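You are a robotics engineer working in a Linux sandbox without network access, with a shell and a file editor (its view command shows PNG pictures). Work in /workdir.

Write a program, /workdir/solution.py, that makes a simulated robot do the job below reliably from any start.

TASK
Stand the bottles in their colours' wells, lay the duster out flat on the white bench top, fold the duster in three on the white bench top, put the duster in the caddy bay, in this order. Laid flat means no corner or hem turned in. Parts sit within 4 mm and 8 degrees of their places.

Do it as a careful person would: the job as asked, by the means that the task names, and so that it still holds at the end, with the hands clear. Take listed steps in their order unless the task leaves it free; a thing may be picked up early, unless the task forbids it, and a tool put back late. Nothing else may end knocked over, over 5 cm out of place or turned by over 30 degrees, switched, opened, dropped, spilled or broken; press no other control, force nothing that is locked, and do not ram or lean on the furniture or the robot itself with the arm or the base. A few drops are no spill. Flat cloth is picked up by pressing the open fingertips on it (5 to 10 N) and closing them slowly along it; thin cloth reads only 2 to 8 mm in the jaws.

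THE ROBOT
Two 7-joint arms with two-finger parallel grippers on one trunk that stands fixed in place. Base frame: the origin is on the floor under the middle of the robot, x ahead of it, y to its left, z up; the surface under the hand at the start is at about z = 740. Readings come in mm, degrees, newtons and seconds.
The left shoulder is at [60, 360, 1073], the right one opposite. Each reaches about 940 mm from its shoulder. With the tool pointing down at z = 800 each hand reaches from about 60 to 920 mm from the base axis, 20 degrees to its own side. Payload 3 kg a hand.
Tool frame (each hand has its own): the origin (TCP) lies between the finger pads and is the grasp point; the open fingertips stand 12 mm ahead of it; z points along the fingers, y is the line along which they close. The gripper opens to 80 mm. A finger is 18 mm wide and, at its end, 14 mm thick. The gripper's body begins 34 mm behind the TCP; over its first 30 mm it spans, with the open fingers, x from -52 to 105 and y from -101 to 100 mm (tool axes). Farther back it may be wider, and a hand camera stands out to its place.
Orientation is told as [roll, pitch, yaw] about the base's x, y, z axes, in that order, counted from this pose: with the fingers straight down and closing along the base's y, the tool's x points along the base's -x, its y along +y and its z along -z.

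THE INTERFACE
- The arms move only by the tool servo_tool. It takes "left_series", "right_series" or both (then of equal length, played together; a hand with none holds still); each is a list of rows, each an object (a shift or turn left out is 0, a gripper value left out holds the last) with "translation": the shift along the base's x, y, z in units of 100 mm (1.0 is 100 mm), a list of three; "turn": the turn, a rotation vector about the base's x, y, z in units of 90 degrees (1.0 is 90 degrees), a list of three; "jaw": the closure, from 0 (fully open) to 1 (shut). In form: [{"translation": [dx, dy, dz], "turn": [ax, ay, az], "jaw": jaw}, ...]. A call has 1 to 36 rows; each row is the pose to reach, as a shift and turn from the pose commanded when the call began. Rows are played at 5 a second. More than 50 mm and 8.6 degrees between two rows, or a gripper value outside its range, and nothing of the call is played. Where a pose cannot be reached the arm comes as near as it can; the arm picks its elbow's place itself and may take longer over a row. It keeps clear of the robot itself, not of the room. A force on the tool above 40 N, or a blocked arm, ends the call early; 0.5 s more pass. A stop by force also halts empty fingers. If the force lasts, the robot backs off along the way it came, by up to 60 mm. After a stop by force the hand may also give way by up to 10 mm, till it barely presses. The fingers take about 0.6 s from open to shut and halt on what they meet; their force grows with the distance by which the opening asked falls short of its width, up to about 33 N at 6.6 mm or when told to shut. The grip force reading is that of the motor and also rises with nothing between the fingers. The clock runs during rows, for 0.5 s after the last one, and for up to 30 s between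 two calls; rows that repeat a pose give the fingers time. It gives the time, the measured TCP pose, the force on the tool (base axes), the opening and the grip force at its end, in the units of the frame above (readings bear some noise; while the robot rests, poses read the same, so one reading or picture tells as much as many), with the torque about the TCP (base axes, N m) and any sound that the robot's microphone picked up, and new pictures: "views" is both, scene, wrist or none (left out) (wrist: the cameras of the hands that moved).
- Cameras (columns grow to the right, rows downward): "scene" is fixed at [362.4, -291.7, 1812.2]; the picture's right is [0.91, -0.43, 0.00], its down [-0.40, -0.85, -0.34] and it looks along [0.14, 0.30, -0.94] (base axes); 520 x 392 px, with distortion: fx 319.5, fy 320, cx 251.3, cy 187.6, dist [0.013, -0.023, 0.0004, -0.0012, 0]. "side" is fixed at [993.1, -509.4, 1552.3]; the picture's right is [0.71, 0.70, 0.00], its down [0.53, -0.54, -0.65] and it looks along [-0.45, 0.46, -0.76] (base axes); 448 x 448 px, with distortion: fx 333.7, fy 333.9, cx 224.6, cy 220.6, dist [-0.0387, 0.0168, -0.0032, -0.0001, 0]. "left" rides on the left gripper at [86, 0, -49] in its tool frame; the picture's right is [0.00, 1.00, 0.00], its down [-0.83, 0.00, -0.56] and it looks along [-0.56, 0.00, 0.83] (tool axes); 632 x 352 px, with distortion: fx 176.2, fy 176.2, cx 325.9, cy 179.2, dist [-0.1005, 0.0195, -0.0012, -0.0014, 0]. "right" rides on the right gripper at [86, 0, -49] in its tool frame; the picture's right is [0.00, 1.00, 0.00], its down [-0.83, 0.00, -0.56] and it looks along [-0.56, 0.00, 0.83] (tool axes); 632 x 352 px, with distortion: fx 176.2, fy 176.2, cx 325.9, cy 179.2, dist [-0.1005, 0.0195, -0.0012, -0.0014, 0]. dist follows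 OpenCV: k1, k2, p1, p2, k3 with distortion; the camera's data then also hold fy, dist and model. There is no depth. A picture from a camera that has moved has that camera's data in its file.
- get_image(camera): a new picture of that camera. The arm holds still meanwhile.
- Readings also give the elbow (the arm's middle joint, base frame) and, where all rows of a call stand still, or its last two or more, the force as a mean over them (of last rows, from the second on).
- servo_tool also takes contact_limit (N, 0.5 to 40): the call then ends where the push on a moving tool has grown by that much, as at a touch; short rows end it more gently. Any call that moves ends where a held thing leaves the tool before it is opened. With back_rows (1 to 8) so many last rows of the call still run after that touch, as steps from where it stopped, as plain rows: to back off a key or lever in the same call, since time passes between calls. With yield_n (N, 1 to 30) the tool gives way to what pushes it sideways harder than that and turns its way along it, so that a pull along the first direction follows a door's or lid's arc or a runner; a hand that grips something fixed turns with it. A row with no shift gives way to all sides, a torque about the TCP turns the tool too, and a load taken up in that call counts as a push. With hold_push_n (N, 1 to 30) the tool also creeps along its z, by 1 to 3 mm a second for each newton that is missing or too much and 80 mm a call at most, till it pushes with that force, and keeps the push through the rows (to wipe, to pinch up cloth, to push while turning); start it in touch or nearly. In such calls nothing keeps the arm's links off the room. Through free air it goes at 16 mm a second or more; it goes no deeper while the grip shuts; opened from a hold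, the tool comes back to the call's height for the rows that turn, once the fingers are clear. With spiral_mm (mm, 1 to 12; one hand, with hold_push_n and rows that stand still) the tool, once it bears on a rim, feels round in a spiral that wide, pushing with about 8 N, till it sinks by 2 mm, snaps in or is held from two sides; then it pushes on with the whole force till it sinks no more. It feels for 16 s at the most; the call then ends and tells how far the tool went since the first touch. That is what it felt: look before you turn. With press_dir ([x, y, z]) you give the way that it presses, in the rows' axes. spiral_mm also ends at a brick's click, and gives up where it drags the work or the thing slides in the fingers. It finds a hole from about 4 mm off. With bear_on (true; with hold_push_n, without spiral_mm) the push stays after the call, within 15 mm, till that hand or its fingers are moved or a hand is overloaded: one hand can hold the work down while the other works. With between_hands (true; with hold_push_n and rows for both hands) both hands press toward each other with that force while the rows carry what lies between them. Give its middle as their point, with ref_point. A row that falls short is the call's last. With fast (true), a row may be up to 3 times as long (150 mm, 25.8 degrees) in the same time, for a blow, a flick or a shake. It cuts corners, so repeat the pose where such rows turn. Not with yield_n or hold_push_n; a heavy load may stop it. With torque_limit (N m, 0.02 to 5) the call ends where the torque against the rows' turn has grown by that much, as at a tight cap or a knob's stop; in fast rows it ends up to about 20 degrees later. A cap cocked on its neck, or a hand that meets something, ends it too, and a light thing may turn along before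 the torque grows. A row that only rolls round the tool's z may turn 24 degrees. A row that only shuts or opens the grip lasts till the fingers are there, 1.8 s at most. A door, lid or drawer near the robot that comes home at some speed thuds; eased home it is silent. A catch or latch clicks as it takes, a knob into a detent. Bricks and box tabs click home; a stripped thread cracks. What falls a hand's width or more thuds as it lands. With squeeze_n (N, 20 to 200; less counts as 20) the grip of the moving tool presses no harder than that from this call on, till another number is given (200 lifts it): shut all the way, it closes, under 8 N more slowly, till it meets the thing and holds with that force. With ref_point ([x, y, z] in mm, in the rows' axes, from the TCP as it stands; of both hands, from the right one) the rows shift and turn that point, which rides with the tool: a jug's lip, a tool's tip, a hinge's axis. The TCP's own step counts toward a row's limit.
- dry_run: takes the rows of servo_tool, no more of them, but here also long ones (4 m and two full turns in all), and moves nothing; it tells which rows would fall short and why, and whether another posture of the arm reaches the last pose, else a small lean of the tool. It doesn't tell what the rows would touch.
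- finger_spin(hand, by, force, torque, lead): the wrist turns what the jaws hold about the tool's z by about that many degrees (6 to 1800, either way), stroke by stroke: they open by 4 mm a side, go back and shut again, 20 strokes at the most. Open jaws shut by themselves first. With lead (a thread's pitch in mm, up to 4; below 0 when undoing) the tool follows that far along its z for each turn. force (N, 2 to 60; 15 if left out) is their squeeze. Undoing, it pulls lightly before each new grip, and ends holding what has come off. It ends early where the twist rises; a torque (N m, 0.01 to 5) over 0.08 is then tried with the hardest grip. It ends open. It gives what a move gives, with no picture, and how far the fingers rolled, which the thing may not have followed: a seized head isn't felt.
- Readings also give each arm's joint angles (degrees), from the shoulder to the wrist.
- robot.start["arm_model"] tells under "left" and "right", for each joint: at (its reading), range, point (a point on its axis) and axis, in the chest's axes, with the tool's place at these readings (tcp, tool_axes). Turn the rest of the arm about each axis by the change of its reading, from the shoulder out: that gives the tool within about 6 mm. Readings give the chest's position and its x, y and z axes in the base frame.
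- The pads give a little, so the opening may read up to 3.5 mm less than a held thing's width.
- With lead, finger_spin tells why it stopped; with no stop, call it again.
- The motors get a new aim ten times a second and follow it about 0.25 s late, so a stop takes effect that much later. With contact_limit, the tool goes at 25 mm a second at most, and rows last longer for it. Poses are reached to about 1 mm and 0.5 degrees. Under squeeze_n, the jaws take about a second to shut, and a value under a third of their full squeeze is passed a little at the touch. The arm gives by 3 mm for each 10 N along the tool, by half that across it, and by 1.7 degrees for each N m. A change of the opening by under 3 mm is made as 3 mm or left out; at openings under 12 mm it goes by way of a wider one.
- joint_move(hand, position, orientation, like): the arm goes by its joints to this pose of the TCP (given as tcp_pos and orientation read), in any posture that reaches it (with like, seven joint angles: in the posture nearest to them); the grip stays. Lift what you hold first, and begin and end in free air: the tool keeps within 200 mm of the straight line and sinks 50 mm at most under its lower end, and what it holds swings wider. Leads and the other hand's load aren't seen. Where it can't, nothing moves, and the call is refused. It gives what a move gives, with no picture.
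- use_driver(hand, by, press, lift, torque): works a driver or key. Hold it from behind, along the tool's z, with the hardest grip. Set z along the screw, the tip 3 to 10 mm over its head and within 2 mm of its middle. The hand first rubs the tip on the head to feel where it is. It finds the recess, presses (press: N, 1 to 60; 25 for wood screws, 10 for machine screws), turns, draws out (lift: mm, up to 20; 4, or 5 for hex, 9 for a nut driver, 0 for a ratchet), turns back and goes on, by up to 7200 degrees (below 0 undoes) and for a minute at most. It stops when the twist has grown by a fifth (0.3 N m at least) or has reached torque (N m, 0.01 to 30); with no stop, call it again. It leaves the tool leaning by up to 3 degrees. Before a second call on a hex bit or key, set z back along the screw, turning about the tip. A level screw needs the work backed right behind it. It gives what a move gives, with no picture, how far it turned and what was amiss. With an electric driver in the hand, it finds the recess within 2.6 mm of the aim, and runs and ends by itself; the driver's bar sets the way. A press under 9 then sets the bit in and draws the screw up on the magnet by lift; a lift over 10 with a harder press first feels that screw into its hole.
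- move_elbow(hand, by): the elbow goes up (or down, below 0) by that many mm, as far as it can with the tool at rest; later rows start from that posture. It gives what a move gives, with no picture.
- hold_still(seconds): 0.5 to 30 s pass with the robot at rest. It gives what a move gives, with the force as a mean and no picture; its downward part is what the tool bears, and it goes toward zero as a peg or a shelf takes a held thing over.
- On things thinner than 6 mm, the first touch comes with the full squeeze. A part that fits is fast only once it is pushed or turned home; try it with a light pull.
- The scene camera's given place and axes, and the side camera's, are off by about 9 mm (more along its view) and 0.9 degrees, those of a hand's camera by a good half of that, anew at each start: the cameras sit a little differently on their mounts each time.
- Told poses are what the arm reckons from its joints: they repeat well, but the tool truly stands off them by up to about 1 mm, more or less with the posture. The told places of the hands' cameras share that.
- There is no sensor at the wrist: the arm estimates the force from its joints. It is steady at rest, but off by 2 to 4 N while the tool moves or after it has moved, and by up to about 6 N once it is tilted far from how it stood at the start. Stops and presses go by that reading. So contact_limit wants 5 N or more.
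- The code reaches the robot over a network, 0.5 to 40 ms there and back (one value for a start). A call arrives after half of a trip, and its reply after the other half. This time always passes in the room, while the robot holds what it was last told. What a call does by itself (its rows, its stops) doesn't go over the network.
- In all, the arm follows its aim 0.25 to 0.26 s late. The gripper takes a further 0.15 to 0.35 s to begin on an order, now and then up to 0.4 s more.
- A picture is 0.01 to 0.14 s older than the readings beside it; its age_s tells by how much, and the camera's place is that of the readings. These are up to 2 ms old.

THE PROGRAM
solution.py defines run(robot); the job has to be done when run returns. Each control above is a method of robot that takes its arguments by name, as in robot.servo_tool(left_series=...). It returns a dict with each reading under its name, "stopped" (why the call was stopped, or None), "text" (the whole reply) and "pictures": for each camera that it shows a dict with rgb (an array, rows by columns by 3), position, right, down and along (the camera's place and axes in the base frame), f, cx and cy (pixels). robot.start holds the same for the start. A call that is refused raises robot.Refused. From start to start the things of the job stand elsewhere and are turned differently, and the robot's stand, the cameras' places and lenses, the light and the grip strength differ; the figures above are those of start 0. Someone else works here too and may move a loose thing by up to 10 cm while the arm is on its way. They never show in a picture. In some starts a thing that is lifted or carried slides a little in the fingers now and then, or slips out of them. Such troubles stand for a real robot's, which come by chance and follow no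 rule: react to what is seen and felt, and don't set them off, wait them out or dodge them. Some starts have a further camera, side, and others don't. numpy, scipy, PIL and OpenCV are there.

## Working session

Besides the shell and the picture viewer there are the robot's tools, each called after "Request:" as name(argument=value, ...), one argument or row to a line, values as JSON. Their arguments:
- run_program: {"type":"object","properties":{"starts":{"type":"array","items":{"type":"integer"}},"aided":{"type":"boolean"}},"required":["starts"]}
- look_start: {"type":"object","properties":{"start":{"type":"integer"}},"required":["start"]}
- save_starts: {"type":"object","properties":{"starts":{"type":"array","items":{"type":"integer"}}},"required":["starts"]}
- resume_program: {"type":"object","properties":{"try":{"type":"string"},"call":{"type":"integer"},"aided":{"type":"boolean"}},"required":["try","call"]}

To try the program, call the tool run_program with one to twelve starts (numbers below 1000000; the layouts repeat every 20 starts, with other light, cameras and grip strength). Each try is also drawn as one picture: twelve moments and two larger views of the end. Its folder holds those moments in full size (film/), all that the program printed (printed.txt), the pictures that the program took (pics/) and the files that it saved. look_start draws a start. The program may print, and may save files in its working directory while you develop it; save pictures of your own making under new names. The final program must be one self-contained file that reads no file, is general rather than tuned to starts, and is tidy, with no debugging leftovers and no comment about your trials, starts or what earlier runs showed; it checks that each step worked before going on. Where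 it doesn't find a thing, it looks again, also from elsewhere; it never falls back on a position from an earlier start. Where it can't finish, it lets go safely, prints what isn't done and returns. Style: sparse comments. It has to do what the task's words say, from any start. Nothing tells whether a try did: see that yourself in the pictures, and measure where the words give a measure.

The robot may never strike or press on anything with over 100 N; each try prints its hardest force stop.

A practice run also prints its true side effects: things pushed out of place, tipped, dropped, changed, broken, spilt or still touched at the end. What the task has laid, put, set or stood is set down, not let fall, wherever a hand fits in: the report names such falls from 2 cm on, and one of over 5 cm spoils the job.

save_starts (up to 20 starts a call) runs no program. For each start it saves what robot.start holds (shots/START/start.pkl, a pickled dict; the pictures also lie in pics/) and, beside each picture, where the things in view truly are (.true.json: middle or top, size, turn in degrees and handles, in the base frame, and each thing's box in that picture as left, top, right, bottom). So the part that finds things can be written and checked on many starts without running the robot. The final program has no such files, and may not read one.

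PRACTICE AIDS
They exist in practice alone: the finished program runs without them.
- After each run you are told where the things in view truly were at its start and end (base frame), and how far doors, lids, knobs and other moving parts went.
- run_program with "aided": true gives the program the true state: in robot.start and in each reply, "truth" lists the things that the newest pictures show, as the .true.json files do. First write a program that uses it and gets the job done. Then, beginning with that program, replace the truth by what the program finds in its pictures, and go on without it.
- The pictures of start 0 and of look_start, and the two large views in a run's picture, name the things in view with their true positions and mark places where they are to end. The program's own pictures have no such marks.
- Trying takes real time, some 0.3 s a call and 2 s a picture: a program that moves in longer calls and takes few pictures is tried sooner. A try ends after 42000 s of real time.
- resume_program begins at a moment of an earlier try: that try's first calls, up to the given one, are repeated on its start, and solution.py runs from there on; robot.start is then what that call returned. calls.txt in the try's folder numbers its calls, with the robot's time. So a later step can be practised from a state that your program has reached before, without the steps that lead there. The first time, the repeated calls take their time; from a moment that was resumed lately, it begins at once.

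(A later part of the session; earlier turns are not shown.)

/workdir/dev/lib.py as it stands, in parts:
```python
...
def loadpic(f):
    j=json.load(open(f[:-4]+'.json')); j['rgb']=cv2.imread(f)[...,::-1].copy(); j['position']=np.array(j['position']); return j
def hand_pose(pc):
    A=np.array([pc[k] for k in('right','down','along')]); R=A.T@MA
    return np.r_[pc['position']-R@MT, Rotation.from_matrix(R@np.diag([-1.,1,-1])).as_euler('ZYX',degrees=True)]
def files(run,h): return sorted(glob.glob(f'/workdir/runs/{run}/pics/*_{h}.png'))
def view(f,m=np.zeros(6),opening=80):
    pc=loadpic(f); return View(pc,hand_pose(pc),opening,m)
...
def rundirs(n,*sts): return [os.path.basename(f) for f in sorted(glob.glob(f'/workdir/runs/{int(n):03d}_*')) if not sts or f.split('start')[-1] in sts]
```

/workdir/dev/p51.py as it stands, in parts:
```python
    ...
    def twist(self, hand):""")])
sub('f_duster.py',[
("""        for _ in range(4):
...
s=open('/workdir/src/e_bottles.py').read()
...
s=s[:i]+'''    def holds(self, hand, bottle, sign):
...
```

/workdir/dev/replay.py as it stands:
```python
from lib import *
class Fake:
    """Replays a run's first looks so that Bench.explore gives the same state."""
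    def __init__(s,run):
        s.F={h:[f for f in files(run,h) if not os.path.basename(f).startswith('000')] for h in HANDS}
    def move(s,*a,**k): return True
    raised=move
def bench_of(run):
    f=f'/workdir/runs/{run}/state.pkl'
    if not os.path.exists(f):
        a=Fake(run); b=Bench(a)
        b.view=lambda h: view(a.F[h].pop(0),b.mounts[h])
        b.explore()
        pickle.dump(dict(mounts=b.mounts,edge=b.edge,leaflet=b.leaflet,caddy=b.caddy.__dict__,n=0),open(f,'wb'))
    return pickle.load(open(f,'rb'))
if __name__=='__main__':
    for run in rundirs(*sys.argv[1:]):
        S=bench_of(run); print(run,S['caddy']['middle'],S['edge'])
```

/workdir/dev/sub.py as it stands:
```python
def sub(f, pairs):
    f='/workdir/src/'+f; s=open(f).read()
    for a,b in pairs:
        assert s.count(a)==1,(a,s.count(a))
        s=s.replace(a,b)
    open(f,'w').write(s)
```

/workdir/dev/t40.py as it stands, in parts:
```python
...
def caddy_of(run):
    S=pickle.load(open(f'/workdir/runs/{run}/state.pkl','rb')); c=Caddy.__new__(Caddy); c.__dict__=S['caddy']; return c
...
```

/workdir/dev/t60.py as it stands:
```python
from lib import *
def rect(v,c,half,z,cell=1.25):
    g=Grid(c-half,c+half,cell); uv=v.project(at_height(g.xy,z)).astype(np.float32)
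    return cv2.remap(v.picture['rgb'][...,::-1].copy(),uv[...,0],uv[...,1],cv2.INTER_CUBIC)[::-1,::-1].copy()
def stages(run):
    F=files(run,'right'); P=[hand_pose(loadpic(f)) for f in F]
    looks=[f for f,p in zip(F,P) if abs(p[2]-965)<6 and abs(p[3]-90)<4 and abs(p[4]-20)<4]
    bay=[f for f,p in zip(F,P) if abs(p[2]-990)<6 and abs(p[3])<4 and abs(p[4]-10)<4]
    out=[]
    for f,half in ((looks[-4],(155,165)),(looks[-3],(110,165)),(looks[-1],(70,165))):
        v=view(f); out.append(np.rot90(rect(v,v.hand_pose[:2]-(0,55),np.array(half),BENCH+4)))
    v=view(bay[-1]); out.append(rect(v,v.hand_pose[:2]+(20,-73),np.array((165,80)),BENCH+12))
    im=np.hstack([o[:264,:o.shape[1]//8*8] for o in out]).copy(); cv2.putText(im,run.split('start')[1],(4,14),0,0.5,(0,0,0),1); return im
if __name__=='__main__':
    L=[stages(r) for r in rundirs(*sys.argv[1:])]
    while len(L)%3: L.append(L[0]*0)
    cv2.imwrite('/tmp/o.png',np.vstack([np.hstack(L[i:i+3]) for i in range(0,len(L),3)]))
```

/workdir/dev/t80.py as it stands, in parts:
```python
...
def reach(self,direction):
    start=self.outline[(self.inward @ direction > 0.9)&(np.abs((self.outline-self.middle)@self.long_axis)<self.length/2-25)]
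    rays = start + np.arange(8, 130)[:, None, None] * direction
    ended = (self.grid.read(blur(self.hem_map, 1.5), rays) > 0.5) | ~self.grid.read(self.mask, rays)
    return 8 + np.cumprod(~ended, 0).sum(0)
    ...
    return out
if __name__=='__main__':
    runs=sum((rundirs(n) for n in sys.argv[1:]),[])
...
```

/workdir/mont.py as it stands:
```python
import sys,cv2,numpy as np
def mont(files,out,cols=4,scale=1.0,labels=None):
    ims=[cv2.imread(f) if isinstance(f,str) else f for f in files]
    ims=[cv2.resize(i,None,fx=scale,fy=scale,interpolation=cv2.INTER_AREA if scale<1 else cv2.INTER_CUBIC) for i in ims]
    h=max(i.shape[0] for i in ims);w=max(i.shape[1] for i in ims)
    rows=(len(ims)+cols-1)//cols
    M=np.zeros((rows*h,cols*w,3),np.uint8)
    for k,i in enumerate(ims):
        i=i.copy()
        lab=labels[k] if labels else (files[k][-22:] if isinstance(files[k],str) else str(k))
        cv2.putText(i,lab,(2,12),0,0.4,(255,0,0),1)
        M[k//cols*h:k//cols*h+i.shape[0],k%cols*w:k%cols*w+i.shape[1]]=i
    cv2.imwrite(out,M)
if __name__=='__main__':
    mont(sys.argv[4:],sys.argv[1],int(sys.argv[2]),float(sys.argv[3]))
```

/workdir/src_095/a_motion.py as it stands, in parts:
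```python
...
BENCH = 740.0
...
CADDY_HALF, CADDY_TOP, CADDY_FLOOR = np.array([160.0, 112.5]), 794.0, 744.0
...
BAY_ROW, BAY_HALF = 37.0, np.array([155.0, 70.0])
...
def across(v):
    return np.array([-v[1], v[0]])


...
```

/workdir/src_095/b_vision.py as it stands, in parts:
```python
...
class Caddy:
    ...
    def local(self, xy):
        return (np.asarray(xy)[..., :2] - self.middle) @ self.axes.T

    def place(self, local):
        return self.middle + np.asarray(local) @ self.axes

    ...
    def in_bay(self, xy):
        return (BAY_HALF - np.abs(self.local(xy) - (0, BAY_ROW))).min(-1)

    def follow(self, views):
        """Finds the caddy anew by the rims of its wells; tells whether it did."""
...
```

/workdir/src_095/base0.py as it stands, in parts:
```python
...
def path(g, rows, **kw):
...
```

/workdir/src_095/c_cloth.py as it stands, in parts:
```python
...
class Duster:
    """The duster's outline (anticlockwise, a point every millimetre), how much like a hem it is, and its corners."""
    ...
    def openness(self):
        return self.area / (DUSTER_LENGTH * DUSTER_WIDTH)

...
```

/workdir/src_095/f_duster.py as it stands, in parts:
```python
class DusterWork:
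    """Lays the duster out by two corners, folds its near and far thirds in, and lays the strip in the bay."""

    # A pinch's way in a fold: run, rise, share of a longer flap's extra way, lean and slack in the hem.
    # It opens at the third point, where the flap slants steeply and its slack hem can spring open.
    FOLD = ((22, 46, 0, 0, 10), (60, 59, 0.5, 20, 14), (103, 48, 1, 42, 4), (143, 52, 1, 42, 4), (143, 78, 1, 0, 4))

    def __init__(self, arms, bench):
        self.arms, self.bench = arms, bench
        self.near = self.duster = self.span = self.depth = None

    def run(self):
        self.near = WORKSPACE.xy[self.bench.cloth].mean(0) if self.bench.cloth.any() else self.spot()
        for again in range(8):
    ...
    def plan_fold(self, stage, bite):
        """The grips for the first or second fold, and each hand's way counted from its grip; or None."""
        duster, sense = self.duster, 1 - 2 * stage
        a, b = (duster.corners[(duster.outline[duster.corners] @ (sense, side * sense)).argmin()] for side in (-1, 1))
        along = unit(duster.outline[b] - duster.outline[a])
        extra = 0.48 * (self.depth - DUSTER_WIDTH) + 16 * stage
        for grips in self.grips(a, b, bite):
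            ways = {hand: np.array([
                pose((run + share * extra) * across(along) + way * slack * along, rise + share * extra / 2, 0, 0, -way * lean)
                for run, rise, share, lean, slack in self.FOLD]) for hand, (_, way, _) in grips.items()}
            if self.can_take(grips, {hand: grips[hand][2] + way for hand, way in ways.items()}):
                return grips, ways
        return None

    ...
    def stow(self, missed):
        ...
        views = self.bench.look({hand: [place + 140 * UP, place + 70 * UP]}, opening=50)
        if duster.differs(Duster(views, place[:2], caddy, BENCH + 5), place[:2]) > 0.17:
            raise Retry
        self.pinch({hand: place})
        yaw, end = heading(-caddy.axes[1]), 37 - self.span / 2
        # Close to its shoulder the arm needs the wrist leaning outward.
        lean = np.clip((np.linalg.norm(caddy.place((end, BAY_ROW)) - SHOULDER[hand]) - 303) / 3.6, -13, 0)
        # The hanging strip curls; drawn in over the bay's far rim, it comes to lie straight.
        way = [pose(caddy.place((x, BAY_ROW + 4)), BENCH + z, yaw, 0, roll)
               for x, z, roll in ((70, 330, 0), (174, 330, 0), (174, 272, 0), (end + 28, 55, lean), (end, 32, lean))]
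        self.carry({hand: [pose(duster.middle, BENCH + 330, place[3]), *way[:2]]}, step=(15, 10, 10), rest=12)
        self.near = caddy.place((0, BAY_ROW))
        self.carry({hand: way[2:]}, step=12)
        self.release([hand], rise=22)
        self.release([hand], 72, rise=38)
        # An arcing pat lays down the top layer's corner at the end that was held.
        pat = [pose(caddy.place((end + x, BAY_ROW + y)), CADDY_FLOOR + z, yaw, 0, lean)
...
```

View /tmp/o2.png

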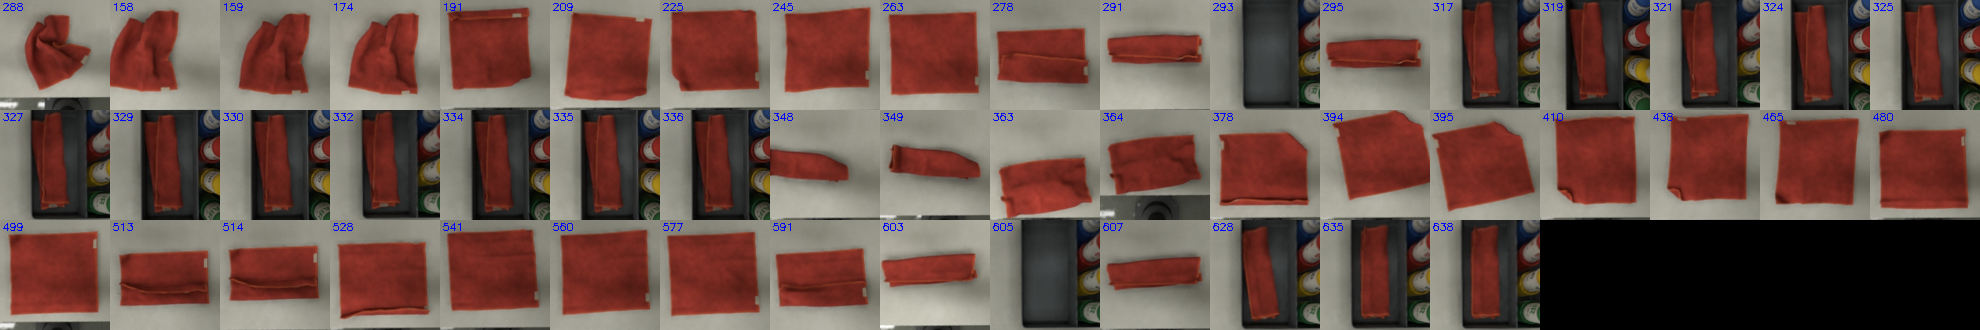

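View /tmp/o3.png

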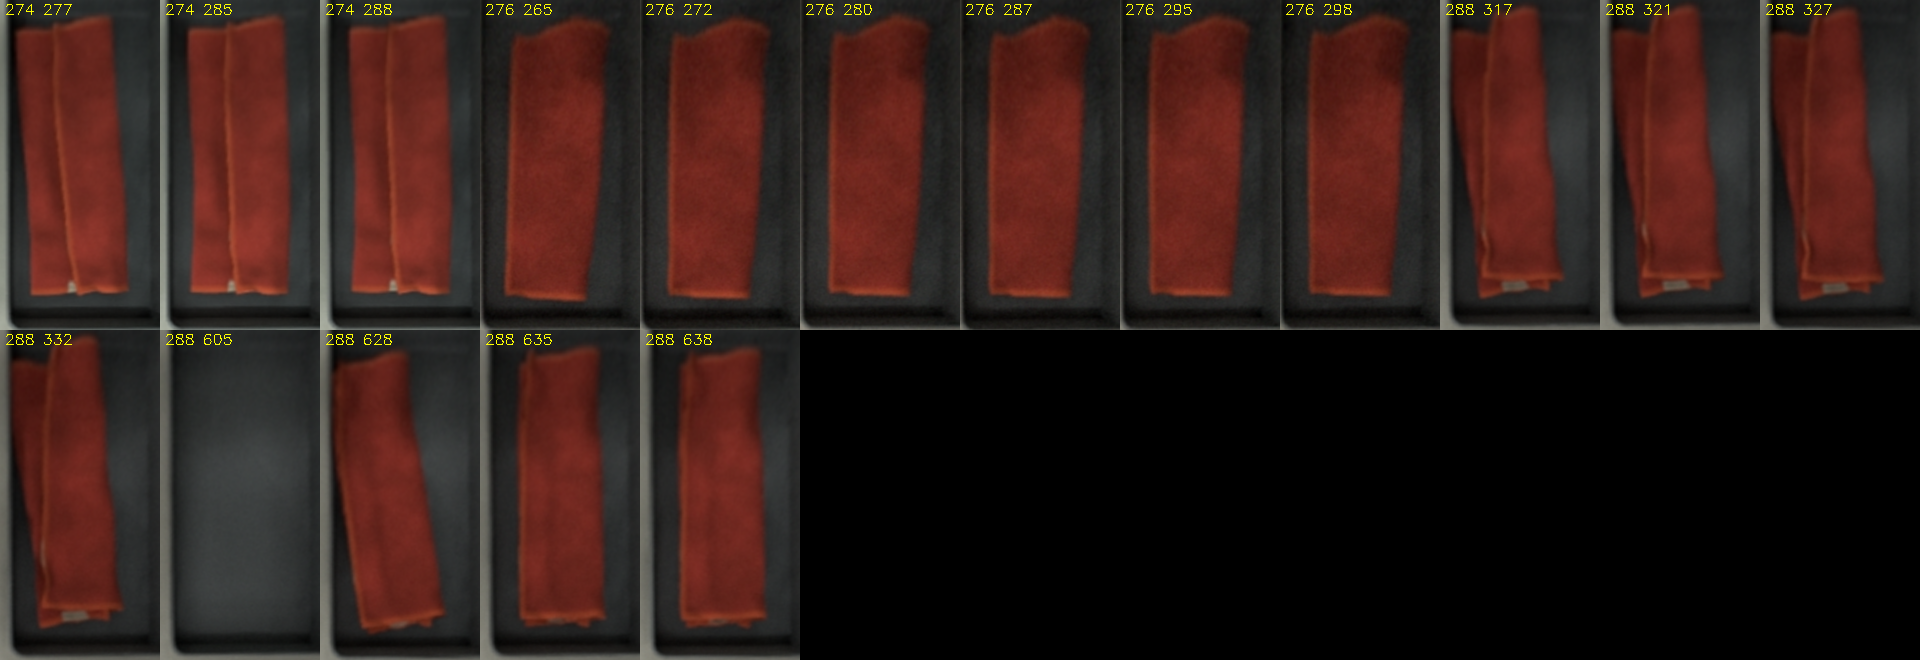

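```bash
cd /workdir/dev; cat > t93.py <<'EOF'
from lib import *
from t40 import caddy_of
from t80 import reach
from replay import bench_of
from multiprocessing import Pool
def edges(d,o,ax):
    u=(d.outline-o)@across(ax); v=(d.outline-o)@ax; m=np.abs(u-np.median(u))<100
    n=d.inward@ax
    return np.median(v[m&(n>.8)]),np.median(v[m&(n<-.8)])
def one(run):
    S=bench_of(run); c=caddy_of(run); F=files(run,'right'); P=[hand_pose(loadpic(f)) for f in F]; out=[]; seq=[]; took=True
    for f,p in zip(F,P):
        if abs(p[2]-965)<6 and abs(p[3]-90)<4 and abs(p[4]-20)<4:
            v=view(f,S['mounts']['right'])
            try: d=Duster([v],p[:2]-(0,55),c)
            except Retry: continue
            d.f=os.path.basename(f)[:3]
            if took: seq.append(d)
            else: seq[-1]=d
            took=False
        elif p[2]<850: took=True
    for a,b,e in zip(seq,seq[1:],seq[2:]):
        if a.openness()>.93 and .5<b.openness()<.8 and e.openness()<.5 and abs(a.long_axis[1])>.7 and b.area>.87*b.length*b.width:
            ax=across(a.long_axis); ax*=np.sign(ax[0]); n0,f0=edges(a,a.middle,ax); o=a.middle+n0*ax
            n1,f1=edges(b,o,ax); n2,f2=edges(e,o,ax)
            r1=np.median(reach(b,(1,0))); r2=np.median(reach(e,(-1,0)))
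            out.append((run,b.f,f0-n0,n1,f1,r1,n2,f2,r2))
    return out
if __name__=='__main__':
    runs=sum((rundirs(n) for n in sys.argv[1:]),[])
    with Pool(6) as p: R=sum(p.map(one,runs),[])
    pickle.dump(R,open('/tmp/folds2.pkl','wb'))
    print('run lay pic D | W1 flap1 slide1 | W2 flap2 slide2 gap')
    for run,f,D,n1,f1,r1,n2,f2,r2 in sorted(R,key=lambda r:int(r[0].split('start')[1])%20):
        print(run[-3:],int(run.split('start')[1])%20,f,'%.0f | %.0f %.0f %.0f | %.0f %.0f %.0f  %.0f'%(D,f1-n1,r1,f1-D,f2-n2,r2,n1-n2,f2-n2-r2))
EOF
python t93.py 69 72 75 78 95 2>&1 | tail -70
```

```text
run lay pic D | W1 flap1 slide1 | W2 flap2 slide2 gap
240 0 251 248 | 162 74 -17 | 87 62 -11  25
260 0 219 245 | 162 69 -10 | 87 62 -6  25
241 1 406 245 | 169 67 -12 | 83 73 -9  10
261 1 269 243 | 161 69 -13 | 88 67 -5  21
242 2 259 244 | 168 62 -12 | 89 68 -10  21
262 2 217 247 | 169 69 -11 | 86 68 -11  18
243 3 360 246 | 162 72 -18 | 88 63 -10  25
263 3 280 245 | 168 62 -15 | 85 78 -11  7
283 3 214 243 | 167 67 -7 | 84 75 -12  9
244 4 269 244 | 158 77 -17 | 93 58 -3  35
264 4 295 245 | 168 64 -15 | 87 81 -4  6
245 5 224 246 | 166 68 -13 | 84 72 -13  12
285 5 227 246 | 169 66 -14 | 85 71 -12  14
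246 6 198 248 | 172 64 -16 | 86 80 -9  6
266 6 283 244 | 164 67 -13 | 83 69 -11  14
247 7 207 245 | 170 68 -10 | 86 72 -13  14
267 7 210 244 | 166 69 -8 | 89 67 -13  22
228 8 389 248 | 171 68 -11 | 88 71 -10  17
248 8 321 246 | 174 58 -15 | 87 77 -17  10
268 8 276 246 | 161 74 -17 | 82 77 -0  5
288 8 278 245 | 161 72 -11 | 84 60 -8  24
288 8 591 244 | 168 60 -14 | 84 72 -11  12
249 9 174 246 | 172 64 -8 | 86 77 -13  9
249 9 453 243 | 163 64 -9 | 84 78 -4  6
269 9 196 245 | 169 67 -9 | 86 75 -3  11
230 10 204 245 | 168 67 -7 | 85 69 -10  16
250 10 185 245 | 170 63 -10 | 88 70 -10  18
270 10 208 246 | 173 61 -11 | 89 82 -5  7
251 11 533 245 | 168 69 -12 | 89 68 -10  21
271 11 244 247 | 161 72 -12 | 85 68 -12  17
291 11 229 242 | 167 68 -10 | 89 66 -9  23
252 12 172 246 | 165 66 -11 | 82 72 -10  10
272 12 218 246 | 165 69 -9 | 81 70 -10  11
213 13 247 245 | 160 75 -10 | 89 59 -14  30
253 13 361 246 | 163 69 -14 | 82 69 -12  13
273 13 298 244 | 161 71 -13 | 89 59 -12  30
254 14 332 247 | 170 67 -10 | 85 73 -15  12
274 14 239 245 | 160 77 -18 | 94 55 -0  39
215 15 259 241 | 160 77 -9 | 90 57 -11  33
255 15 226 244 | 169 66 -8 | 84 24 -10  60
255 15 400 242 | 165 66 -13 | 82 65 -15  17
255 15 538 242 | 161 67 -12 | 81 67 -10  14
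275 15 270 245 | 165 67 -10 | 87 67 -14  20
216 16 198 248 | 162 69 -15 | 86 65 -9  21
256 16 251 247 | 163 70 -12 | 84 69 -6  15
276 16 225 240 | 156 82 -11 | 86 77 10  9
257 17 300 245 | 159 72 -12 | 87 58 -12  29
277 17 222 247 | 161 73 -15 | 87 62 -9  25
218 18 200 243 | 165 69 -8 | 88 67 -9  21
258 18 317 245 | 160 76 -17 | 77 65 -13  12
278 18 249 247 | 161 79 -20 | 95 54 -3  41
219 19 213 244 | 169 64 -10 | 85 70 -9  15
259 19 170 245 | 161 71 -9 | 88 63 -9  25
279 19 278 244 | 162 71 -16 | 87 66 -11  21
```

```bash
cd /workdir/dev; cat > t94.py <<'EOF'
from lib import *
from t40 import caddy_of
from replay import bench_of
from t60 import rect
from multiprocessing import Pool
def one(run):
    S=bench_of(run); c=caddy_of(run); F=files(run,'right'); P=[hand_pose(loadpic(f)) for f in F]; out=[]; ims=[]; empty=True
    for k,(f,p) in enumerate(zip(F,P)):
        if abs(p[2]-990)<6 and abs(p[3])<4 and abs(p[4]-10)<4:
            V=[view(g,S['mounts']['right']) for g in F[k:k+2]]; c.follow(V)
            try: d=Duster(V,c.place((0,BAY_ROW)),c,CADDY_FLOOR+10)
            except Retry: empty=True; continue
            if c.in_bay(d.middle)<0: empty=True; continue
            x,y=c.local(d.grid.xy[d.mask]).T; y=y-BAY_ROW
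            out.append('%s(%.0f,%.0f|h%.0f t%.0f %.0fx%.0f)'%('*'*empty,np.percentile(x,(1,99)).mean(),y.mean(),y[x<-90].mean(),y[x>90].mean(),d.length,d.width))
            if empty:
                im=rect(V[0],V[0].hand_pose[:2]+(20,-73),np.array((165,80)),BENCH+12,1.0)[:330,:160].copy(); cv2.putText(im,run[-3:],(4,14),0,0.5,(0,255,255),1); ims.append(im)
            empty=False
    return run[-3:]+' '+' '.join(out[:-1]),ims
if __name__=='__main__':
    with Pool(6) as p: R=p.map(one,rundirs(*sys.argv[1:]))
    print('\n'.join(r[0] for r in R)); L=sum((r[1] for r in R),[])
    cv2.imwrite('/tmp/o.png',np.hstack(L))
EOF
python t94.py 95
```

```text
272 *(9,12|h9 t17 276x93) (0,1|h2 t2 275x92)
273 *(4,-6|h8 t-17 274x93) (1,-0|h6 t-3 272x94)
274 *(2,9|h3 t17 269x100) (1,1|h1 t4 268x100)
275 *(13,7|h9 t8 271x91) (2,2|h4 t3 271x91) (1,1|h3 t1 270x91)
276 *(-1,-1|h6 t-8 277x95) (0,-2|h3 t-8 275x95) (0,-2|h3 t-8 274x96) (2,-2|h2 t-7 275x96) (2,-2|h2 t-7 276x96)
277 *(8,-2|h-4 t3 273x88) (2,0|h-1 t2 272x87)
278 *(-1,15|h6 t22 270x98) (2,0|h4 t-2 270x97)
279 *(11,9|h8 t12 269x88) (2,1|h4 t1 269x89)
283 *(0,6|h-0 t13 269x88) (1,0|h-0 t2 268x88)
285 *(-1,7|h4 t11 272x94) (1,1|h-1 t5 272x93)
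288 *(6,14|h5 t22 280x98) (6,14|h5 t22 282x96) (7,15|h5 t21 281x98) (7,14|h5 t21 281x97) *(-2,18|h6 t31 276x88) (1,1|h1 t2 277x87)
291 *(4,13|h8 t18 270x89) (4,11|h7 t16 270x90) (0,1|h3 t1 270x90)
```

View /tmp/o.png

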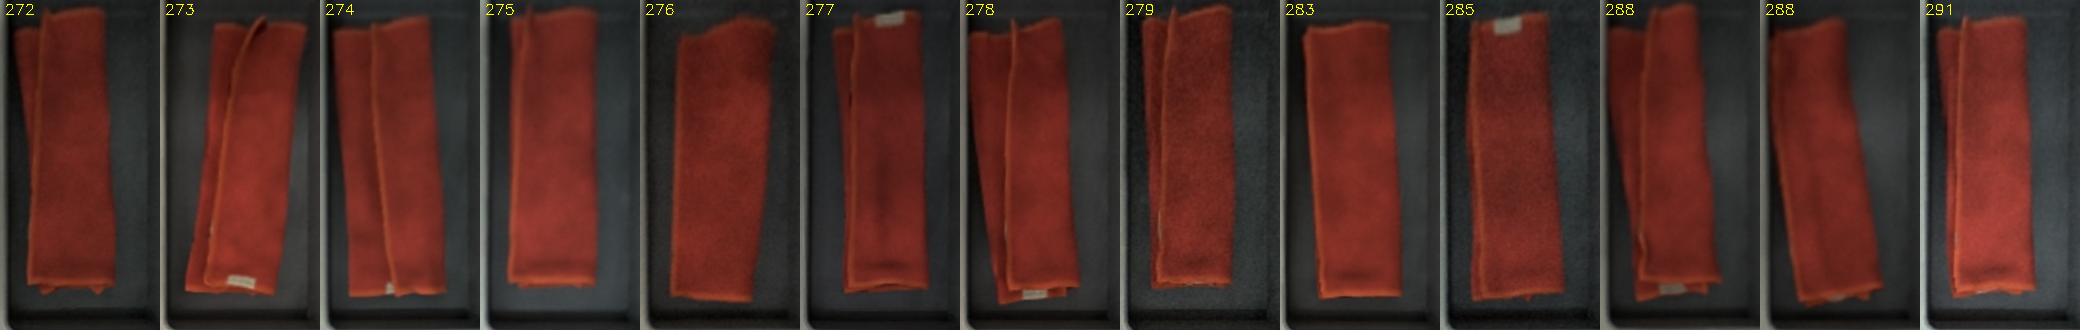

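```bash
cd /workdir; grep -n "BAY_ROW" src_033/f_duster.py src_045/f_duster.py src_052/f_duster.py | cut -c1-190; cd dev; python - <<'EOF'
from sub import sub
sub('f_duster.py',[
("caddy.place((x, BAY_ROW + 4))","caddy.place((x, BAY_ROW - 2))"),
("FOLD = ((22, 46, 0, 0, 10), (60, 59, 0.5, 20, 14), (103, 48, 1, 42, 4), (143, 52, 1, 42, 4), (143, 78, 1, 0, 4))",
 "FOLD = ((22, 46, 0, 0, 10), (58, 58, 0.5, 20, 14), (99, 46, 1, 42, 4), (139, 50, 1, 42, 4), (139, 76, 1, 0, 4))"),
("+ 16 * stage","+ 20 * stage")])
EOF
cd ..; ./build.sh
```

```text
src_033/f_duster.py:182:        in_bay = (BAY_HALF - np.abs(caddy.local(xy) - (0, BAY_ROW))).min(-1)
src_033/f_duster.py:291:        way = [pose(caddy.place((x, BAY_ROW + 5)), BENCH + z, yaw) for x, z in ((120, 330), (120, 280), (end + 28, 60), (end, 32))]
src_033/f_duster.py:293:        self.near = caddy.place((0, BAY_ROW))
src_033/f_duster.py:303:            t = G['spy'].T.get('duster', (0, {'centre': [0, 0]}))[1]; print('BAY', (caddy.local(duster.middle) - (0, BAY_ROW)).round(), (caddy.local(t['centre']) - (0
src_033/f_duster.py:304:            if self.thirds() != 1 or (np.abs(caddy.local(duster.outline) - (0, BAY_ROW)) > BAY_HALF + 8).any():
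src_033/f_duster.py:306:            shift = caddy.place((0, BAY_ROW)) - duster.middle
src_045/f_duster.py:219:        in_bay = (BAY_HALF - np.abs(caddy.local(xy) - (0, BAY_ROW))).min(-1)
src_045/f_duster.py:351:        lean = np.clip((np.linalg.norm(caddy.place((end, BAY_ROW)) - SHOULDER[hand]) - 303) / 3.6, -13, 0)
src_045/f_duster.py:352:        way = [pose(caddy.place((x, BAY_ROW + 5)), BENCH + z, yaw, 0, roll)
src_045/f_duster.py:355:        self.near = caddy.place((0, BAY_ROW))
src_045/f_duster.py:365:            if self.thirds() != 1 or (np.abs(caddy.local(duster.outline) - (0, BAY_ROW)) > BAY_HALF + 8).any():
src_045/f_duster.py:367:            first, shift = first or duster, caddy.place((3, BAY_ROW + 1)) - duster.middle
src_052/f_duster.py:346:        lean = np.clip((np.linalg.norm(caddy.place((end, BAY_ROW)) - SHOULDER[hand]) - 303) / 3.6, -13, 0)
src_052/f_duster.py:347:        way = [pose(caddy.place((x, BAY_ROW + 5)), BENCH + z, yaw, 0, roll)
src_052/f_duster.py:350:        self.near = caddy.place((0, BAY_ROW))
src_052/f_duster.py:362:            first, shift = first or duster, caddy.place((3, BAY_ROW + 1)) - duster.middle
1679 solution.py
```

Request:
run_program(
  starts=[300,301,302,304,306,307,309,310,313,314,316,318],
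)

```text
start 300: the program ran to its end; ended at 765 s after 309 calls; force stops 0; side effects: none; picture: runs/096_start300/film.png
truly, at the start (base frame, mm): glass cleaner bottle middle [425.0, 234.0, 818.0], turned 104.0 degrees; bath cleaner bottle middle [735.0, 175.0, 818.0], turned -12.0 degrees; wood polish bottle middle [765.0, 369.0, 818.0], turned 138.0 degrees; air freshener bottle middle [607.0, 210.0, 818.0], turned 55.0 degrees; duster middle [498.0, 61.0, 756.0], its own corners [[530.0, 73.0, 742.0], [598.0, -12.0, 742.0], [473.0, -46.0, 751.0], [394.0, 107.0, 746.0]], 44% lying open; white bench top top [745.0, -100.0, 740.0], turned -90.0 degrees; caddy bay top [575.0, -363.0, 744.0], turned -90.0 degrees; caddy middle [575.0, -400.0, 767.0], turned -90.0 degrees
truly, at the end (base frame, mm): glass cleaner bottle middle [690.0, -474.0, 822.0], turned 104.0 degrees; bath cleaner bottle middle [613.0, -473.0, 822.0], turned -12.0 degrees; wood polish bottle middle [535.0, -473.0, 822.0], turned 138.0 degrees; air freshener bottle middle [458.0, -473.0, 822.0], turned 56.0 degrees; duster middle [575.0, -362.0, 751.0], its own corners [[707.0, -390.0, 760.0], [707.0, -331.0, 761.0], [448.0, -322.0, 767.0], [457.0, -376.0, 767.0]], 34% lying open; white bench top top [745.0, -100.0, 740.0], turned -90.0 degrees; caddy bay top [575.0, -362.0, 744.0], turned -90.0 degrees; caddy middle [575.0, -400.0, 767.0], turned -90.0 degrees

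start 301: the program ran to its end; ended at 587 s after 248 calls; force stops 0; side effects: none; picture: runs/096_start301/film.png
truly, at the start (base frame, mm): glass cleaner bottle middle [575.0, 196.0, 818.0], turned 151.0 degrees; bath cleaner bottle middle [477.0, 352.0, 818.0], turned 158.0 degrees; wood polish bottle middle [572.0, 358.0, 818.0], turned 162.0 degrees; air freshener bottle middle [667.0, 337.0, 818.0], turned 178.0 degrees; duster middle [403.0, 171.0, 755.0], its own corners [[428.0, 177.0, 742.0], [496.0, 93.0, 742.0], [377.0, 67.0, 742.0], [307.0, 194.0, 745.0]], 44% lying open; white bench top top [645.0, 0.0, 740.0], turned -90.0 degrees; caddy bay top [475.0, -263.0, 744.0], turned -90.0 degrees; caddy middle [475.0, -300.0, 767.0], turned -90.0 degrees; caddy leaflet middle [865.0, 61.0, 873.0], turned -100.0 degrees
truly, at the end (base frame, mm): glass cleaner bottle middle [590.0, -375.0, 822.0], turned 151.0 degrees; bath cleaner bottle middle [513.0, -373.0, 822.0], turned 157.0 degrees; wood polish bottle middle [437.0, -373.0, 822.0], turned 162.0 degrees; air freshener bottle middle [359.0, -375.0, 822.0], turned 178.0 degrees; duster middle [475.0, -262.0, 751.0], its own corners [[345.0, -300.0, 759.0], [344.0, -223.0, 760.0], [604.0, -214.0, 765.0], [609.0, -282.0, 758.0]], 35% lying open; white bench top top [645.0, 0.0, 740.0], turned -90.0 degrees; caddy bay top [475.0, -263.0, 744.0], turned -90.0 degrees; caddy middle [475.0, -300.0, 767.0], turned -90.0 degrees

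start 302: the program ran to its end; ended at 526 s after 218 calls; force stops 0; side effects: none; picture: runs/096_start302/film.png
truly, at the start (base frame, mm): glass cleaner bottle middle [462.0, 288.0, 818.0], turned -7.0 degrees; bath cleaner bottle middle [542.0, 171.0, 818.0], turned -104.0 degrees; wood polish bottle middle [417.0, 384.0, 818.0], turned 104.0 degrees; air freshener bottle middle [557.0, 301.0, 818.0], turned -166.0 degrees; duster middle [400.0, 155.0, 755.0], its own corners [[434.0, 161.0, 742.0], [492.0, 68.0, 742.0], [352.0, 41.0, 750.0], [299.0, 214.0, 749.0]], 48% lying open; white bench top top [595.0, -50.0, 740.0], turned -90.0 degrees; caddy bay top [425.0, -313.0, 744.0], turned -90.0 degrees; caddy leaflet middle [729.0, 11.0, 873.0], turned -87.0 degrees; caddy middle [425.0, -350.0, 767.0], turned -90.0 degrees
truly, at the end (base frame, mm): glass cleaner bottle middle [542.0, -424.0, 822.0], turned -7.0 degrees; bath cleaner bottle middle [465.0, -424.0, 822.0], turned -103.0 degrees; wood polish bottle middle [386.0, -424.0, 822.0], turned 103.0 degrees; air freshener bottle middle [309.0, -423.0, 822.0], turned -167.0 degrees; duster middle [424.0, -312.0, 751.0], its own corners [[560.0, -279.0, 768.0], [552.0, -333.0, 761.0], [287.0, -341.0, 756.0], [298.0, -272.0, 756.0]], 38% lying open; white bench top top [595.0, -50.0, 740.0], turned -90.0 degrees; caddy bay top [425.0, -313.0, 744.0], turned -90.0 degrees; caddy middle [425.0, -350.0, 767.0], turned -90.0 degrees

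start 304: the program ran to its end; ended at 783 s after 322 calls; force stops 0; side effects: none; picture: runs/096_start304/film.png
truly, at the start (base frame, mm): glass cleaner bottle middle [560.0, 253.0, 818.0], turned 144.0 degrees; bath cleaner bottle middle [679.0, 150.0, 818.0], turned -29.0 degrees; wood polish bottle middle [772.0, 218.0, 818.0], turned 73.0 degrees; air freshener bottle middle [655.0, 430.0, 818.0], turned 36.0 degrees; duster middle [534.0, 66.0, 754.0], its own corners [[572.0, 70.0, 742.0], [622.0, -21.0, 742.0], [483.0, -46.0, 744.0], [437.0, 151.0, 742.0]], 49% lying open; white bench top top [745.0, -100.0, 740.0], turned -90.0 degrees; caddy bay top [575.0, -363.0, 744.0], turned -90.0 degrees; address label middle [535.0, 875.0, 815.0], turned -90.0 degrees; label feeder middle [561.0, 875.0, 777.0], turned -90.0 degrees; caddy middle [575.0, -400.0, 767.0], turned -90.0 degrees; red tape gun middle [579.0, 1014.0, 769.0], turned 2.0 degrees; caddy leaflet middle [923.0, -42.0, 873.0], turned -89.0 degrees
truly, at the end (base frame, mm): glass cleaner bottle middle [690.0, -474.0, 822.0], turned 144.0 degrees; bath cleaner bottle middle [614.0, -474.0, 822.0], turned -27.0 degrees; wood polish bottle middle [537.0, -473.0, 822.0], turned 73.0 degrees; air freshener bottle middle [459.0, -474.0, 822.0], turned 34.0 degrees; duster middle [578.0, -362.0, 754.0], its own corners [[670.0, -351.0, 773.0], [694.0, -329.0, 770.0], [465.0, -325.0, 773.0], [460.0, -378.0, 761.0]], 31% lying open; white bench top top [745.0, -100.0, 740.0], turned -90.0 degrees; caddy bay top [575.0, -363.0, 744.0], turned -90.0 degrees; caddy middle [575.0, -400.0, 767.0], turned -90.0 degrees

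start 306: the program ran to its end; ended at 507 s after 209 calls; force stops 0; side effects: none; picture: runs/096_start306/film.png
truly, at the start (base frame, mm): glass cleaner bottle middle [374.0, 302.0, 818.0], turned -76.0 degrees; bath cleaner bottle middle [570.0, 158.0, 818.0], turned -136.0 degrees; wood polish bottle middle [755.0, 327.0, 818.0], turned -61.0 degrees; air freshener bottle middle [491.0, 305.0, 818.0], turned -178.0 degrees; duster middle [395.0, 160.0, 757.0], its own corners [[417.0, 168.0, 742.0], [485.0, 80.0, 742.0], [358.0, 66.0, 743.0], [295.0, 215.0, 748.0]], 43% lying open; white bench top top [645.0, -50.0, 740.0], turned -90.0 degrees; caddy bay top [475.0, -313.0, 744.0], turned -90.0 degrees; caddy middle [475.0, -350.0, 767.0], turned -90.0 degrees; caddy leaflet middle [871.0, 15.0, 873.0], turned -84.0 degrees
truly, at the end (base frame, mm): glass cleaner bottle middle [592.0, -423.0, 822.0], turned -77.0 degrees; bath cleaner bottle middle [514.0, -424.0, 822.0], turned -136.0 degrees; wood polish bottle middle [437.0, -424.0, 822.0], turned -63.0 degrees; air freshener bottle middle [359.0, -424.0, 822.0], turned -176.0 degrees; duster middle [475.0, -312.0, 751.0], its own corners [[350.0, -334.0, 751.0], [345.0, -278.0, 767.0], [607.0, -286.0, 768.0], [601.0, -344.0, 755.0]], 35% lying open; white bench top top [645.0, -50.0, 740.0], turned -90.0 degrees; caddy bay top [475.0, -313.0, 744.0], turned -90.0 degrees; caddy middle [475.0, -350.0, 767.0], turned -90.0 degrees

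start 307: the program ran to its end; ended at 544 s after 227 calls; force stops 0; side effects: none; picture: runs/096_start307/film.png
truly, at the start (base frame, mm): glass cleaner bottle middle [438.0, 410.0, 818.0], turned -13.0 degrees; bath cleaner bottle middle [643.0, 189.0, 818.0], turned -6.0 degrees; wood polish bottle middle [559.0, 279.0, 818.0], turned 169.0 degrees; air freshener bottle middle [523.0, 370.0, 818.0], turned 148.0 degrees; duster middle [409.0, 160.0, 755.0], its own corners [[436.0, 164.0, 742.0], [506.0, 81.0, 742.0], [346.0, 51.0, 742.0], [302.0, 247.0, 742.0]], 49% lying open; white bench top top [645.0, 0.0, 740.0], turned -90.0 degrees; caddy bay top [475.0, -263.0, 744.0], turned -90.0 degrees; caddy leaflet middle [847.0, 65.0, 873.0], turned -102.0 degrees; caddy middle [475.0, -300.0, 767.0], turned -90.0 degrees
truly, at the end (base frame, mm): glass cleaner bottle middle [590.0, -372.0, 822.0], turned -11.0 degrees; bath cleaner bottle middle [513.0, -373.0, 822.0], turned -7.0 degrees; wood polish bottle middle [437.0, -374.0, 822.0], turned 171.0 degrees; air freshener bottle middle [359.0, -374.0, 822.0], turned 151.0 degrees; duster middle [475.0, -262.0, 751.0], its own corners [[609.0, -238.0, 766.0], [598.0, -292.0, 762.0], [346.0, -290.0, 760.0], [346.0, -229.0, 764.0]], 36% lying open; white bench top top [645.0, 0.0, 740.0], turned -90.0 degrees; caddy bay top [475.0, -263.0, 744.0], turned -90.0 degrees; caddy middle [475.0, -300.0, 767.0], turned -90.0 degrees

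start 309: the program ran to its end; ended at 629 s after 257 calls; force stops 0; side effects: none; picture: runs/096_start309/film.png
truly, at the start (base frame, mm): glass cleaner bottle middle [586.0, -53.0, 818.0], turned -8.0 degrees; bath cleaner bottle middle [655.0, 85.0, 818.0], turned -100.0 degrees; wood polish bottle middle [423.0, 304.0, 818.0], turned 22.0 degrees; air freshener bottle middle [597.0, 226.0, 818.0], turned -107.0 degrees; duster middle [386.0, 21.0, 756.0], its own corners [[416.0, 23.0, 745.0], [482.0, -56.0, 742.0], [348.0, -88.0, 742.0], [286.0, 74.0, 748.0]], 45% lying open; white bench top top [645.0, -150.0, 740.0], turned -90.0 degrees; caddy bay top [475.0, -413.0, 744.0], turned -90.0 degrees; caddy middle [475.0, -450.0, 767.0], turned -90.0 degrees; caddy leaflet middle [846.0, -229.0, 873.0], turned -90.0 degrees
truly, at the end (base frame, mm): glass cleaner bottle middle [591.0, -524.0, 822.0], turned -9.0 degrees; bath cleaner bottle middle [512.0, -524.0, 822.0], turned -99.0 degrees; wood polish bottle middle [437.0, -523.0, 822.0], turned 153.0 degrees; air freshener bottle middle [359.0, -525.0, 822.0], turned -100.0 degrees; duster middle [475.0, -412.0, 751.0], its own corners [[607.0, -380.0, 769.0], [606.0, -433.0, 763.0], [349.0, -441.0, 753.0], [348.0, -369.0, 761.0]], 35% lying open; white bench top top [645.0, -150.0, 740.0], turned -90.0 degrees; caddy bay top [475.0, -412.0, 744.0], turned -90.0 degrees; caddy middle [475.0, -450.0, 767.0], turned -90.0 degrees

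start 310: the program ran to its end; ended at 541 s after 223 calls; force stops 0; side effects: none; picture: runs/096_start310/film.png
truly, at the start (base frame, mm): glass cleaner bottle middle [549.0, 233.0, 818.0], turned -3.0 degrees; bath cleaner bottle middle [698.0, -36.0, 818.0], turned 138.0 degrees; wood polish bottle middle [590.0, 145.0, 818.0], turned -68.0 degrees; air freshener bottle middle [676.0, 134.0, 818.0], turned -109.0 degrees; duster middle [468.0, 105.0, 755.0], its own corners [[498.0, 113.0, 742.0], [571.0, 31.0, 742.0], [429.0, -8.0, 742.0], [361.0, 152.0, 747.0]], 46% lying open; white bench top top [695.0, -150.0, 740.0], turned -90.0 degrees; caddy bay top [525.0, -413.0, 744.0], turned -90.0 degrees; address label middle [485.0, 825.0, 815.0], turned -90.0 degrees; label feeder middle [511.0, 825.0, 777.0], turned -90.0 degrees; caddy middle [525.0, -450.0, 767.0], turned -90.0 degrees; red tape gun middle [529.0, 964.0, 769.0], turned 2.0 degrees; caddy leaflet middle [924.0, -96.0, 873.0], turned -95.0 degrees
truly, at the end (base frame, mm): glass cleaner bottle middle [640.0, -524.0, 822.0], turned -8.0 degrees; bath cleaner bottle middle [563.0, -523.0, 822.0], turned 138.0 degrees; wood polish bottle middle [486.0, -523.0, 822.0], turned -68.0 degrees; air freshener bottle middle [408.0, -524.0, 822.0], turned -109.0 degrees; duster middle [526.0, -414.0, 751.0], its own corners [[653.0, -379.0, 766.0], [658.0, -447.0, 762.0], [399.0, -440.0, 759.0], [392.0, -376.0, 754.0]], 36% lying open; white bench top top [695.0, -150.0, 740.0], turned -90.0 degrees; caddy bay top [525.0, -413.0, 744.0], turned -90.0 degrees; caddy middle [525.0, -450.0, 767.0], turned -90.0 degrees

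start 313: the program ran to its end; ended at 596 s after 246 calls; force stops 0; side effects: none; picture: runs/096_start313/film.png
truly, at the start (base frame, mm): glass cleaner bottle middle [394.0, 397.0, 818.0], turned 15.0 degrees; bath cleaner bottle middle [486.0, 406.0, 818.0], turned 85.0 degrees; wood polish bottle middle [738.0, 207.0, 818.0], turned -18.0 degrees; air freshener bottle middle [596.0, 270.0, 818.0], turned -74.0 degrees; duster middle [362.0, 47.0, 755.0], its own corners [[392.0, 46.0, 743.0], [452.0, -39.0, 744.0], [336.0, -47.0, 742.0], [262.0, 98.0, 751.0]], 44% lying open; white bench top top [595.0, -100.0, 740.0], turned -90.0 degrees; caddy bay top [425.0, -363.0, 744.0], turned -90.0 degrees; caddy leaflet middle [738.0, -209.0, 873.0], turned -82.0 degrees; caddy middle [425.0, -400.0, 767.0], turned -90.0 degrees
truly, at the end (base frame, mm): glass cleaner bottle middle [540.0, -474.0, 822.0], turned 11.0 degrees; bath cleaner bottle middle [463.0, -473.0, 822.0], turned 83.0 degrees; wood polish bottle middle [387.0, -474.0, 822.0], turned -19.0 degrees; air freshener bottle middle [310.0, -473.0, 822.0], turned -74.0 degrees; duster middle [426.0, -363.0, 752.0], its own corners [[561.0, -347.0, 765.0], [552.0, -392.0, 762.0], [297.0, -378.0, 766.0], [312.0, -317.0, 758.0]], 34% lying open; white bench top top [595.0, -100.0, 740.0], turned -90.0 degrees; caddy bay top [425.0, -363.0, 744.0], turned -90.0 degrees; caddy middle [425.0, -400.0, 767.0], turned -90.0 degrees

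start 314: the program ran to its end; ended at 586 s after 253 calls; force stops 0; side effects: none; picture: runs/096_start314/film.png
truly, at the start (base frame, mm): glass cleaner bottle middle [567.0, 467.0, 818.0], turned 15.0 degrees; bath cleaner bottle middle [678.0, 294.0, 818.0], turned 91.0 degrees; wood polish bottle middle [825.0, 348.0, 818.0], turned 26.0 degrees; air freshener bottle middle [443.0, 402.0, 818.0], turned 13.0 degrees; duster middle [450.0, 167.0, 757.0], its own corners [[473.0, 179.0, 743.0], [548.0, 95.0, 742.0], [421.0, 68.0, 745.0], [361.0, 220.0, 748.0]], 41% lying open; white bench top top [695.0, 0.0, 740.0], turned -90.0 degrees; caddy bay top [525.0, -263.0, 744.0], turned -90.0 degrees; caddy middle [525.0, -300.0, 767.0], turned -90.0 degrees; caddy leaflet middle [899.0, 48.0, 873.0], turned -104.0 degrees
truly, at the end (base frame, mm): glass cleaner bottle middle [640.0, -373.0, 822.0], turned 13.0 degrees; bath cleaner bottle middle [562.0, -373.0, 822.0], turned 91.0 degrees; wood polish bottle middle [487.0, -373.0, 822.0], turned 26.0 degrees; air freshener bottle middle [409.0, -374.0, 822.0], turned 13.0 degrees; duster middle [522.0, -263.0, 751.0], its own corners [[660.0, -253.0, 766.0], [647.0, -292.0, 762.0], [393.0, -284.0, 753.0], [404.0, -225.0, 759.0]], 36% lying open; white bench top top [695.0, 0.0, 740.0], turned -90.0 degrees; caddy bay top [525.0, -263.0, 744.0], turned -90.0 degrees; caddy middle [525.0, -300.0, 767.0], turned -90.0 degrees

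start 316: the program ran to its end; ended at 519 s after 221 calls; force stops 0; side effects: none; picture: runs/096_start316/film.png
truly, at the start (base frame, mm): glass cleaner bottle middle [380.0, 334.0, 818.0], turned -148.0 degrees; bath cleaner bottle middle [619.0, 225.0, 818.0], turned 110.0 degrees; wood polish bottle middle [470.0, 312.0, 818.0], turned -44.0 degrees; air freshener bottle middle [874.0, 231.0, 818.0], turned 177.0 degrees; duster middle [454.0, 60.0, 755.0], its own corners [[477.0, 62.0, 742.0], [545.0, -25.0, 742.0], [403.0, -46.0, 755.0], [353.0, 121.0, 748.0]], 45% lying open; white bench top top [695.0, -100.0, 740.0], turned -90.0 degrees; caddy bay top [525.0, -363.0, 744.0], turned -90.0 degrees; caddy middle [525.0, -400.0, 767.0], turned -90.0 degrees; caddy leaflet middle [899.0, -192.0, 873.0], turned -75.0 degrees
truly, at the end (base frame, mm): glass cleaner bottle middle [641.0, -473.0, 822.0], turned -153.0 degrees; bath cleaner bottle middle [563.0, -474.0, 822.0], turned 115.0 degrees; wood polish bottle middle [486.0, -473.0, 822.0], turned -45.0 degrees; air freshener bottle middle [409.0, -474.0, 822.0], turned 178.0 degrees; duster middle [525.0, -362.0, 751.0], its own corners [[661.0, -330.0, 764.0], [655.0, -386.0, 760.0], [391.0, -395.0, 754.0], [400.0, -323.0, 755.0]], 36% lying open; white bench top top [695.0, -100.0, 740.0], turned -90.0 degrees; caddy bay top [525.0, -363.0, 744.0], turned -90.0 degrees; caddy middle [525.0, -400.0, 767.0], turned -90.0 degrees

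start 318: the program ran to its end; ended at 736 s after 296 calls; force stops 0; side effects: none; picture: runs/096_start318/film.png
truly, at the start (base frame, mm): glass cleaner bottle middle [457.0, 200.0, 818.0], turned -142.0 degrees; bath cleaner bottle middle [670.0, 401.0, 818.0], turned -149.0 degrees; wood polish bottle middle [527.0, 292.0, 818.0], turned 136.0 degrees; air freshener bottle middle [653.0, 237.0, 818.0], turned 63.0 degrees; duster middle [353.0, 86.0, 753.0], its own corners [[397.0, 83.0, 743.0], [440.0, -5.0, 742.0], [279.0, -34.0, 742.0], [263.0, 164.0, 742.0]], 52% lying open; white bench top top [595.0, -100.0, 740.0], turned -90.0 degrees; caddy bay top [425.0, -363.0, 744.0], turned -90.0 degrees; caddy leaflet middle [747.0, -106.0, 873.0], turned -104.0 degrees; caddy middle [425.0, -400.0, 767.0], turned -90.0 degrees
truly, at the end (base frame, mm): glass cleaner bottle middle [541.0, -474.0, 822.0], turned -140.0 degrees; bath cleaner bottle middle [463.0, -473.0, 822.0], turned -153.0 degrees; wood polish bottle middle [386.0, -473.0, 822.0], turned 135.0 degrees; air freshener bottle middle [308.0, -473.0, 822.0], turned 62.0 degrees; duster middle [424.0, -362.0, 752.0], its own corners [[554.0, -392.0, 760.0], [551.0, -347.0, 775.0], [295.0, -338.0, 770.0], [292.0, -389.0, 757.0]], 34% lying open; white bench top top [595.0, -100.0, 740.0], turned -90.0 degrees; caddy bay top [425.0, -363.0, 744.0], turned -90.0 degrees; caddy middle [425.0, -400.0, 767.0], turned -90.0 degrees
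```

```bash
cd /workdir; cp -r src src_096; cp solution.py solution_096.py; cat runs/096_*/printed.txt; cd dev; python t93.py 96; python t94.py 96; cp /tmp/o.png /tmp/o3.png; python t60.py 96
```

```text
run lay pic D | W1 flap1 slide1 | W2 flap2 slide2 gap
300 0 304 247 | 165 69 -16 | 81 68 -8  13
301 1 247 244 | 169 65 -17 | 85 78 -11  7
302 2 205 246 | 174 60 -10 | 86 79 -9  7
304 4 312 245 | 158 76 -17 | 87 60 -8  27
306 6 195 243 | 168 68 -13 | 90 69 -10  21
307 7 209 242 | 169 67 -13 | 91 68 -12  23
309 9 240 242 | 168 65 -10 | 86 74 -8  12
310 10 210 243 | 169 66 -8 | 84 75 -8  9
313 13 225 246 | 160 77 -19 | 79 66 -11  13
314 14 244 243 | 161 69 -11 | 88 59 -9  29
316 16 210 248 | 172 66 -12 | 85 76 -14  9
318 18 292 246 | 161 70 -11 | 87 63 -12  24
300 *(4,-16|h-8 t-23 269x87) (1,0|h-1 t-1 269x88)
301 *(1,2|h-3 t6 270x92)
302 *(5,6|h-1 t13 276x96) (1,1|h-2 t5 276x96)
304 *(-4,-20|h-7 t-33 260x90) (1,-1|h1 t-1 258x89) (1,-0|h1 t2 259x89)
306 *(1,9|h-1 t18 268x89) (2,1|h-1 t-0 268x89)
307 *(5,14|h-5 t29 269x90) (3,6|h-6 t16 269x88) (1,0|h-2 t0 269x89)
309 *(9,4|h5 t5 270x90) (3,2|h3 t3 269x91) (2,1|h2 t3 268x91)
310 *(3,-5|h-3 t-8 273x90) (1,0|h0 t-2 274x92)
313 *(-0,7|h-1 t16 271x91) (1,2|h-0 t6 272x91) (2,-0|h1 t1 272x91)
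314 *(6,7|h-1 t14 277x97) (0,1|h-1 t2 275x96)
316 *(8,8|h3 t14 276x90) (2,1|h-1 t4 274x90)
318 *(-7,-1|h-2 t-1 267x88) (0,0|h1 t-0 269x88)
```

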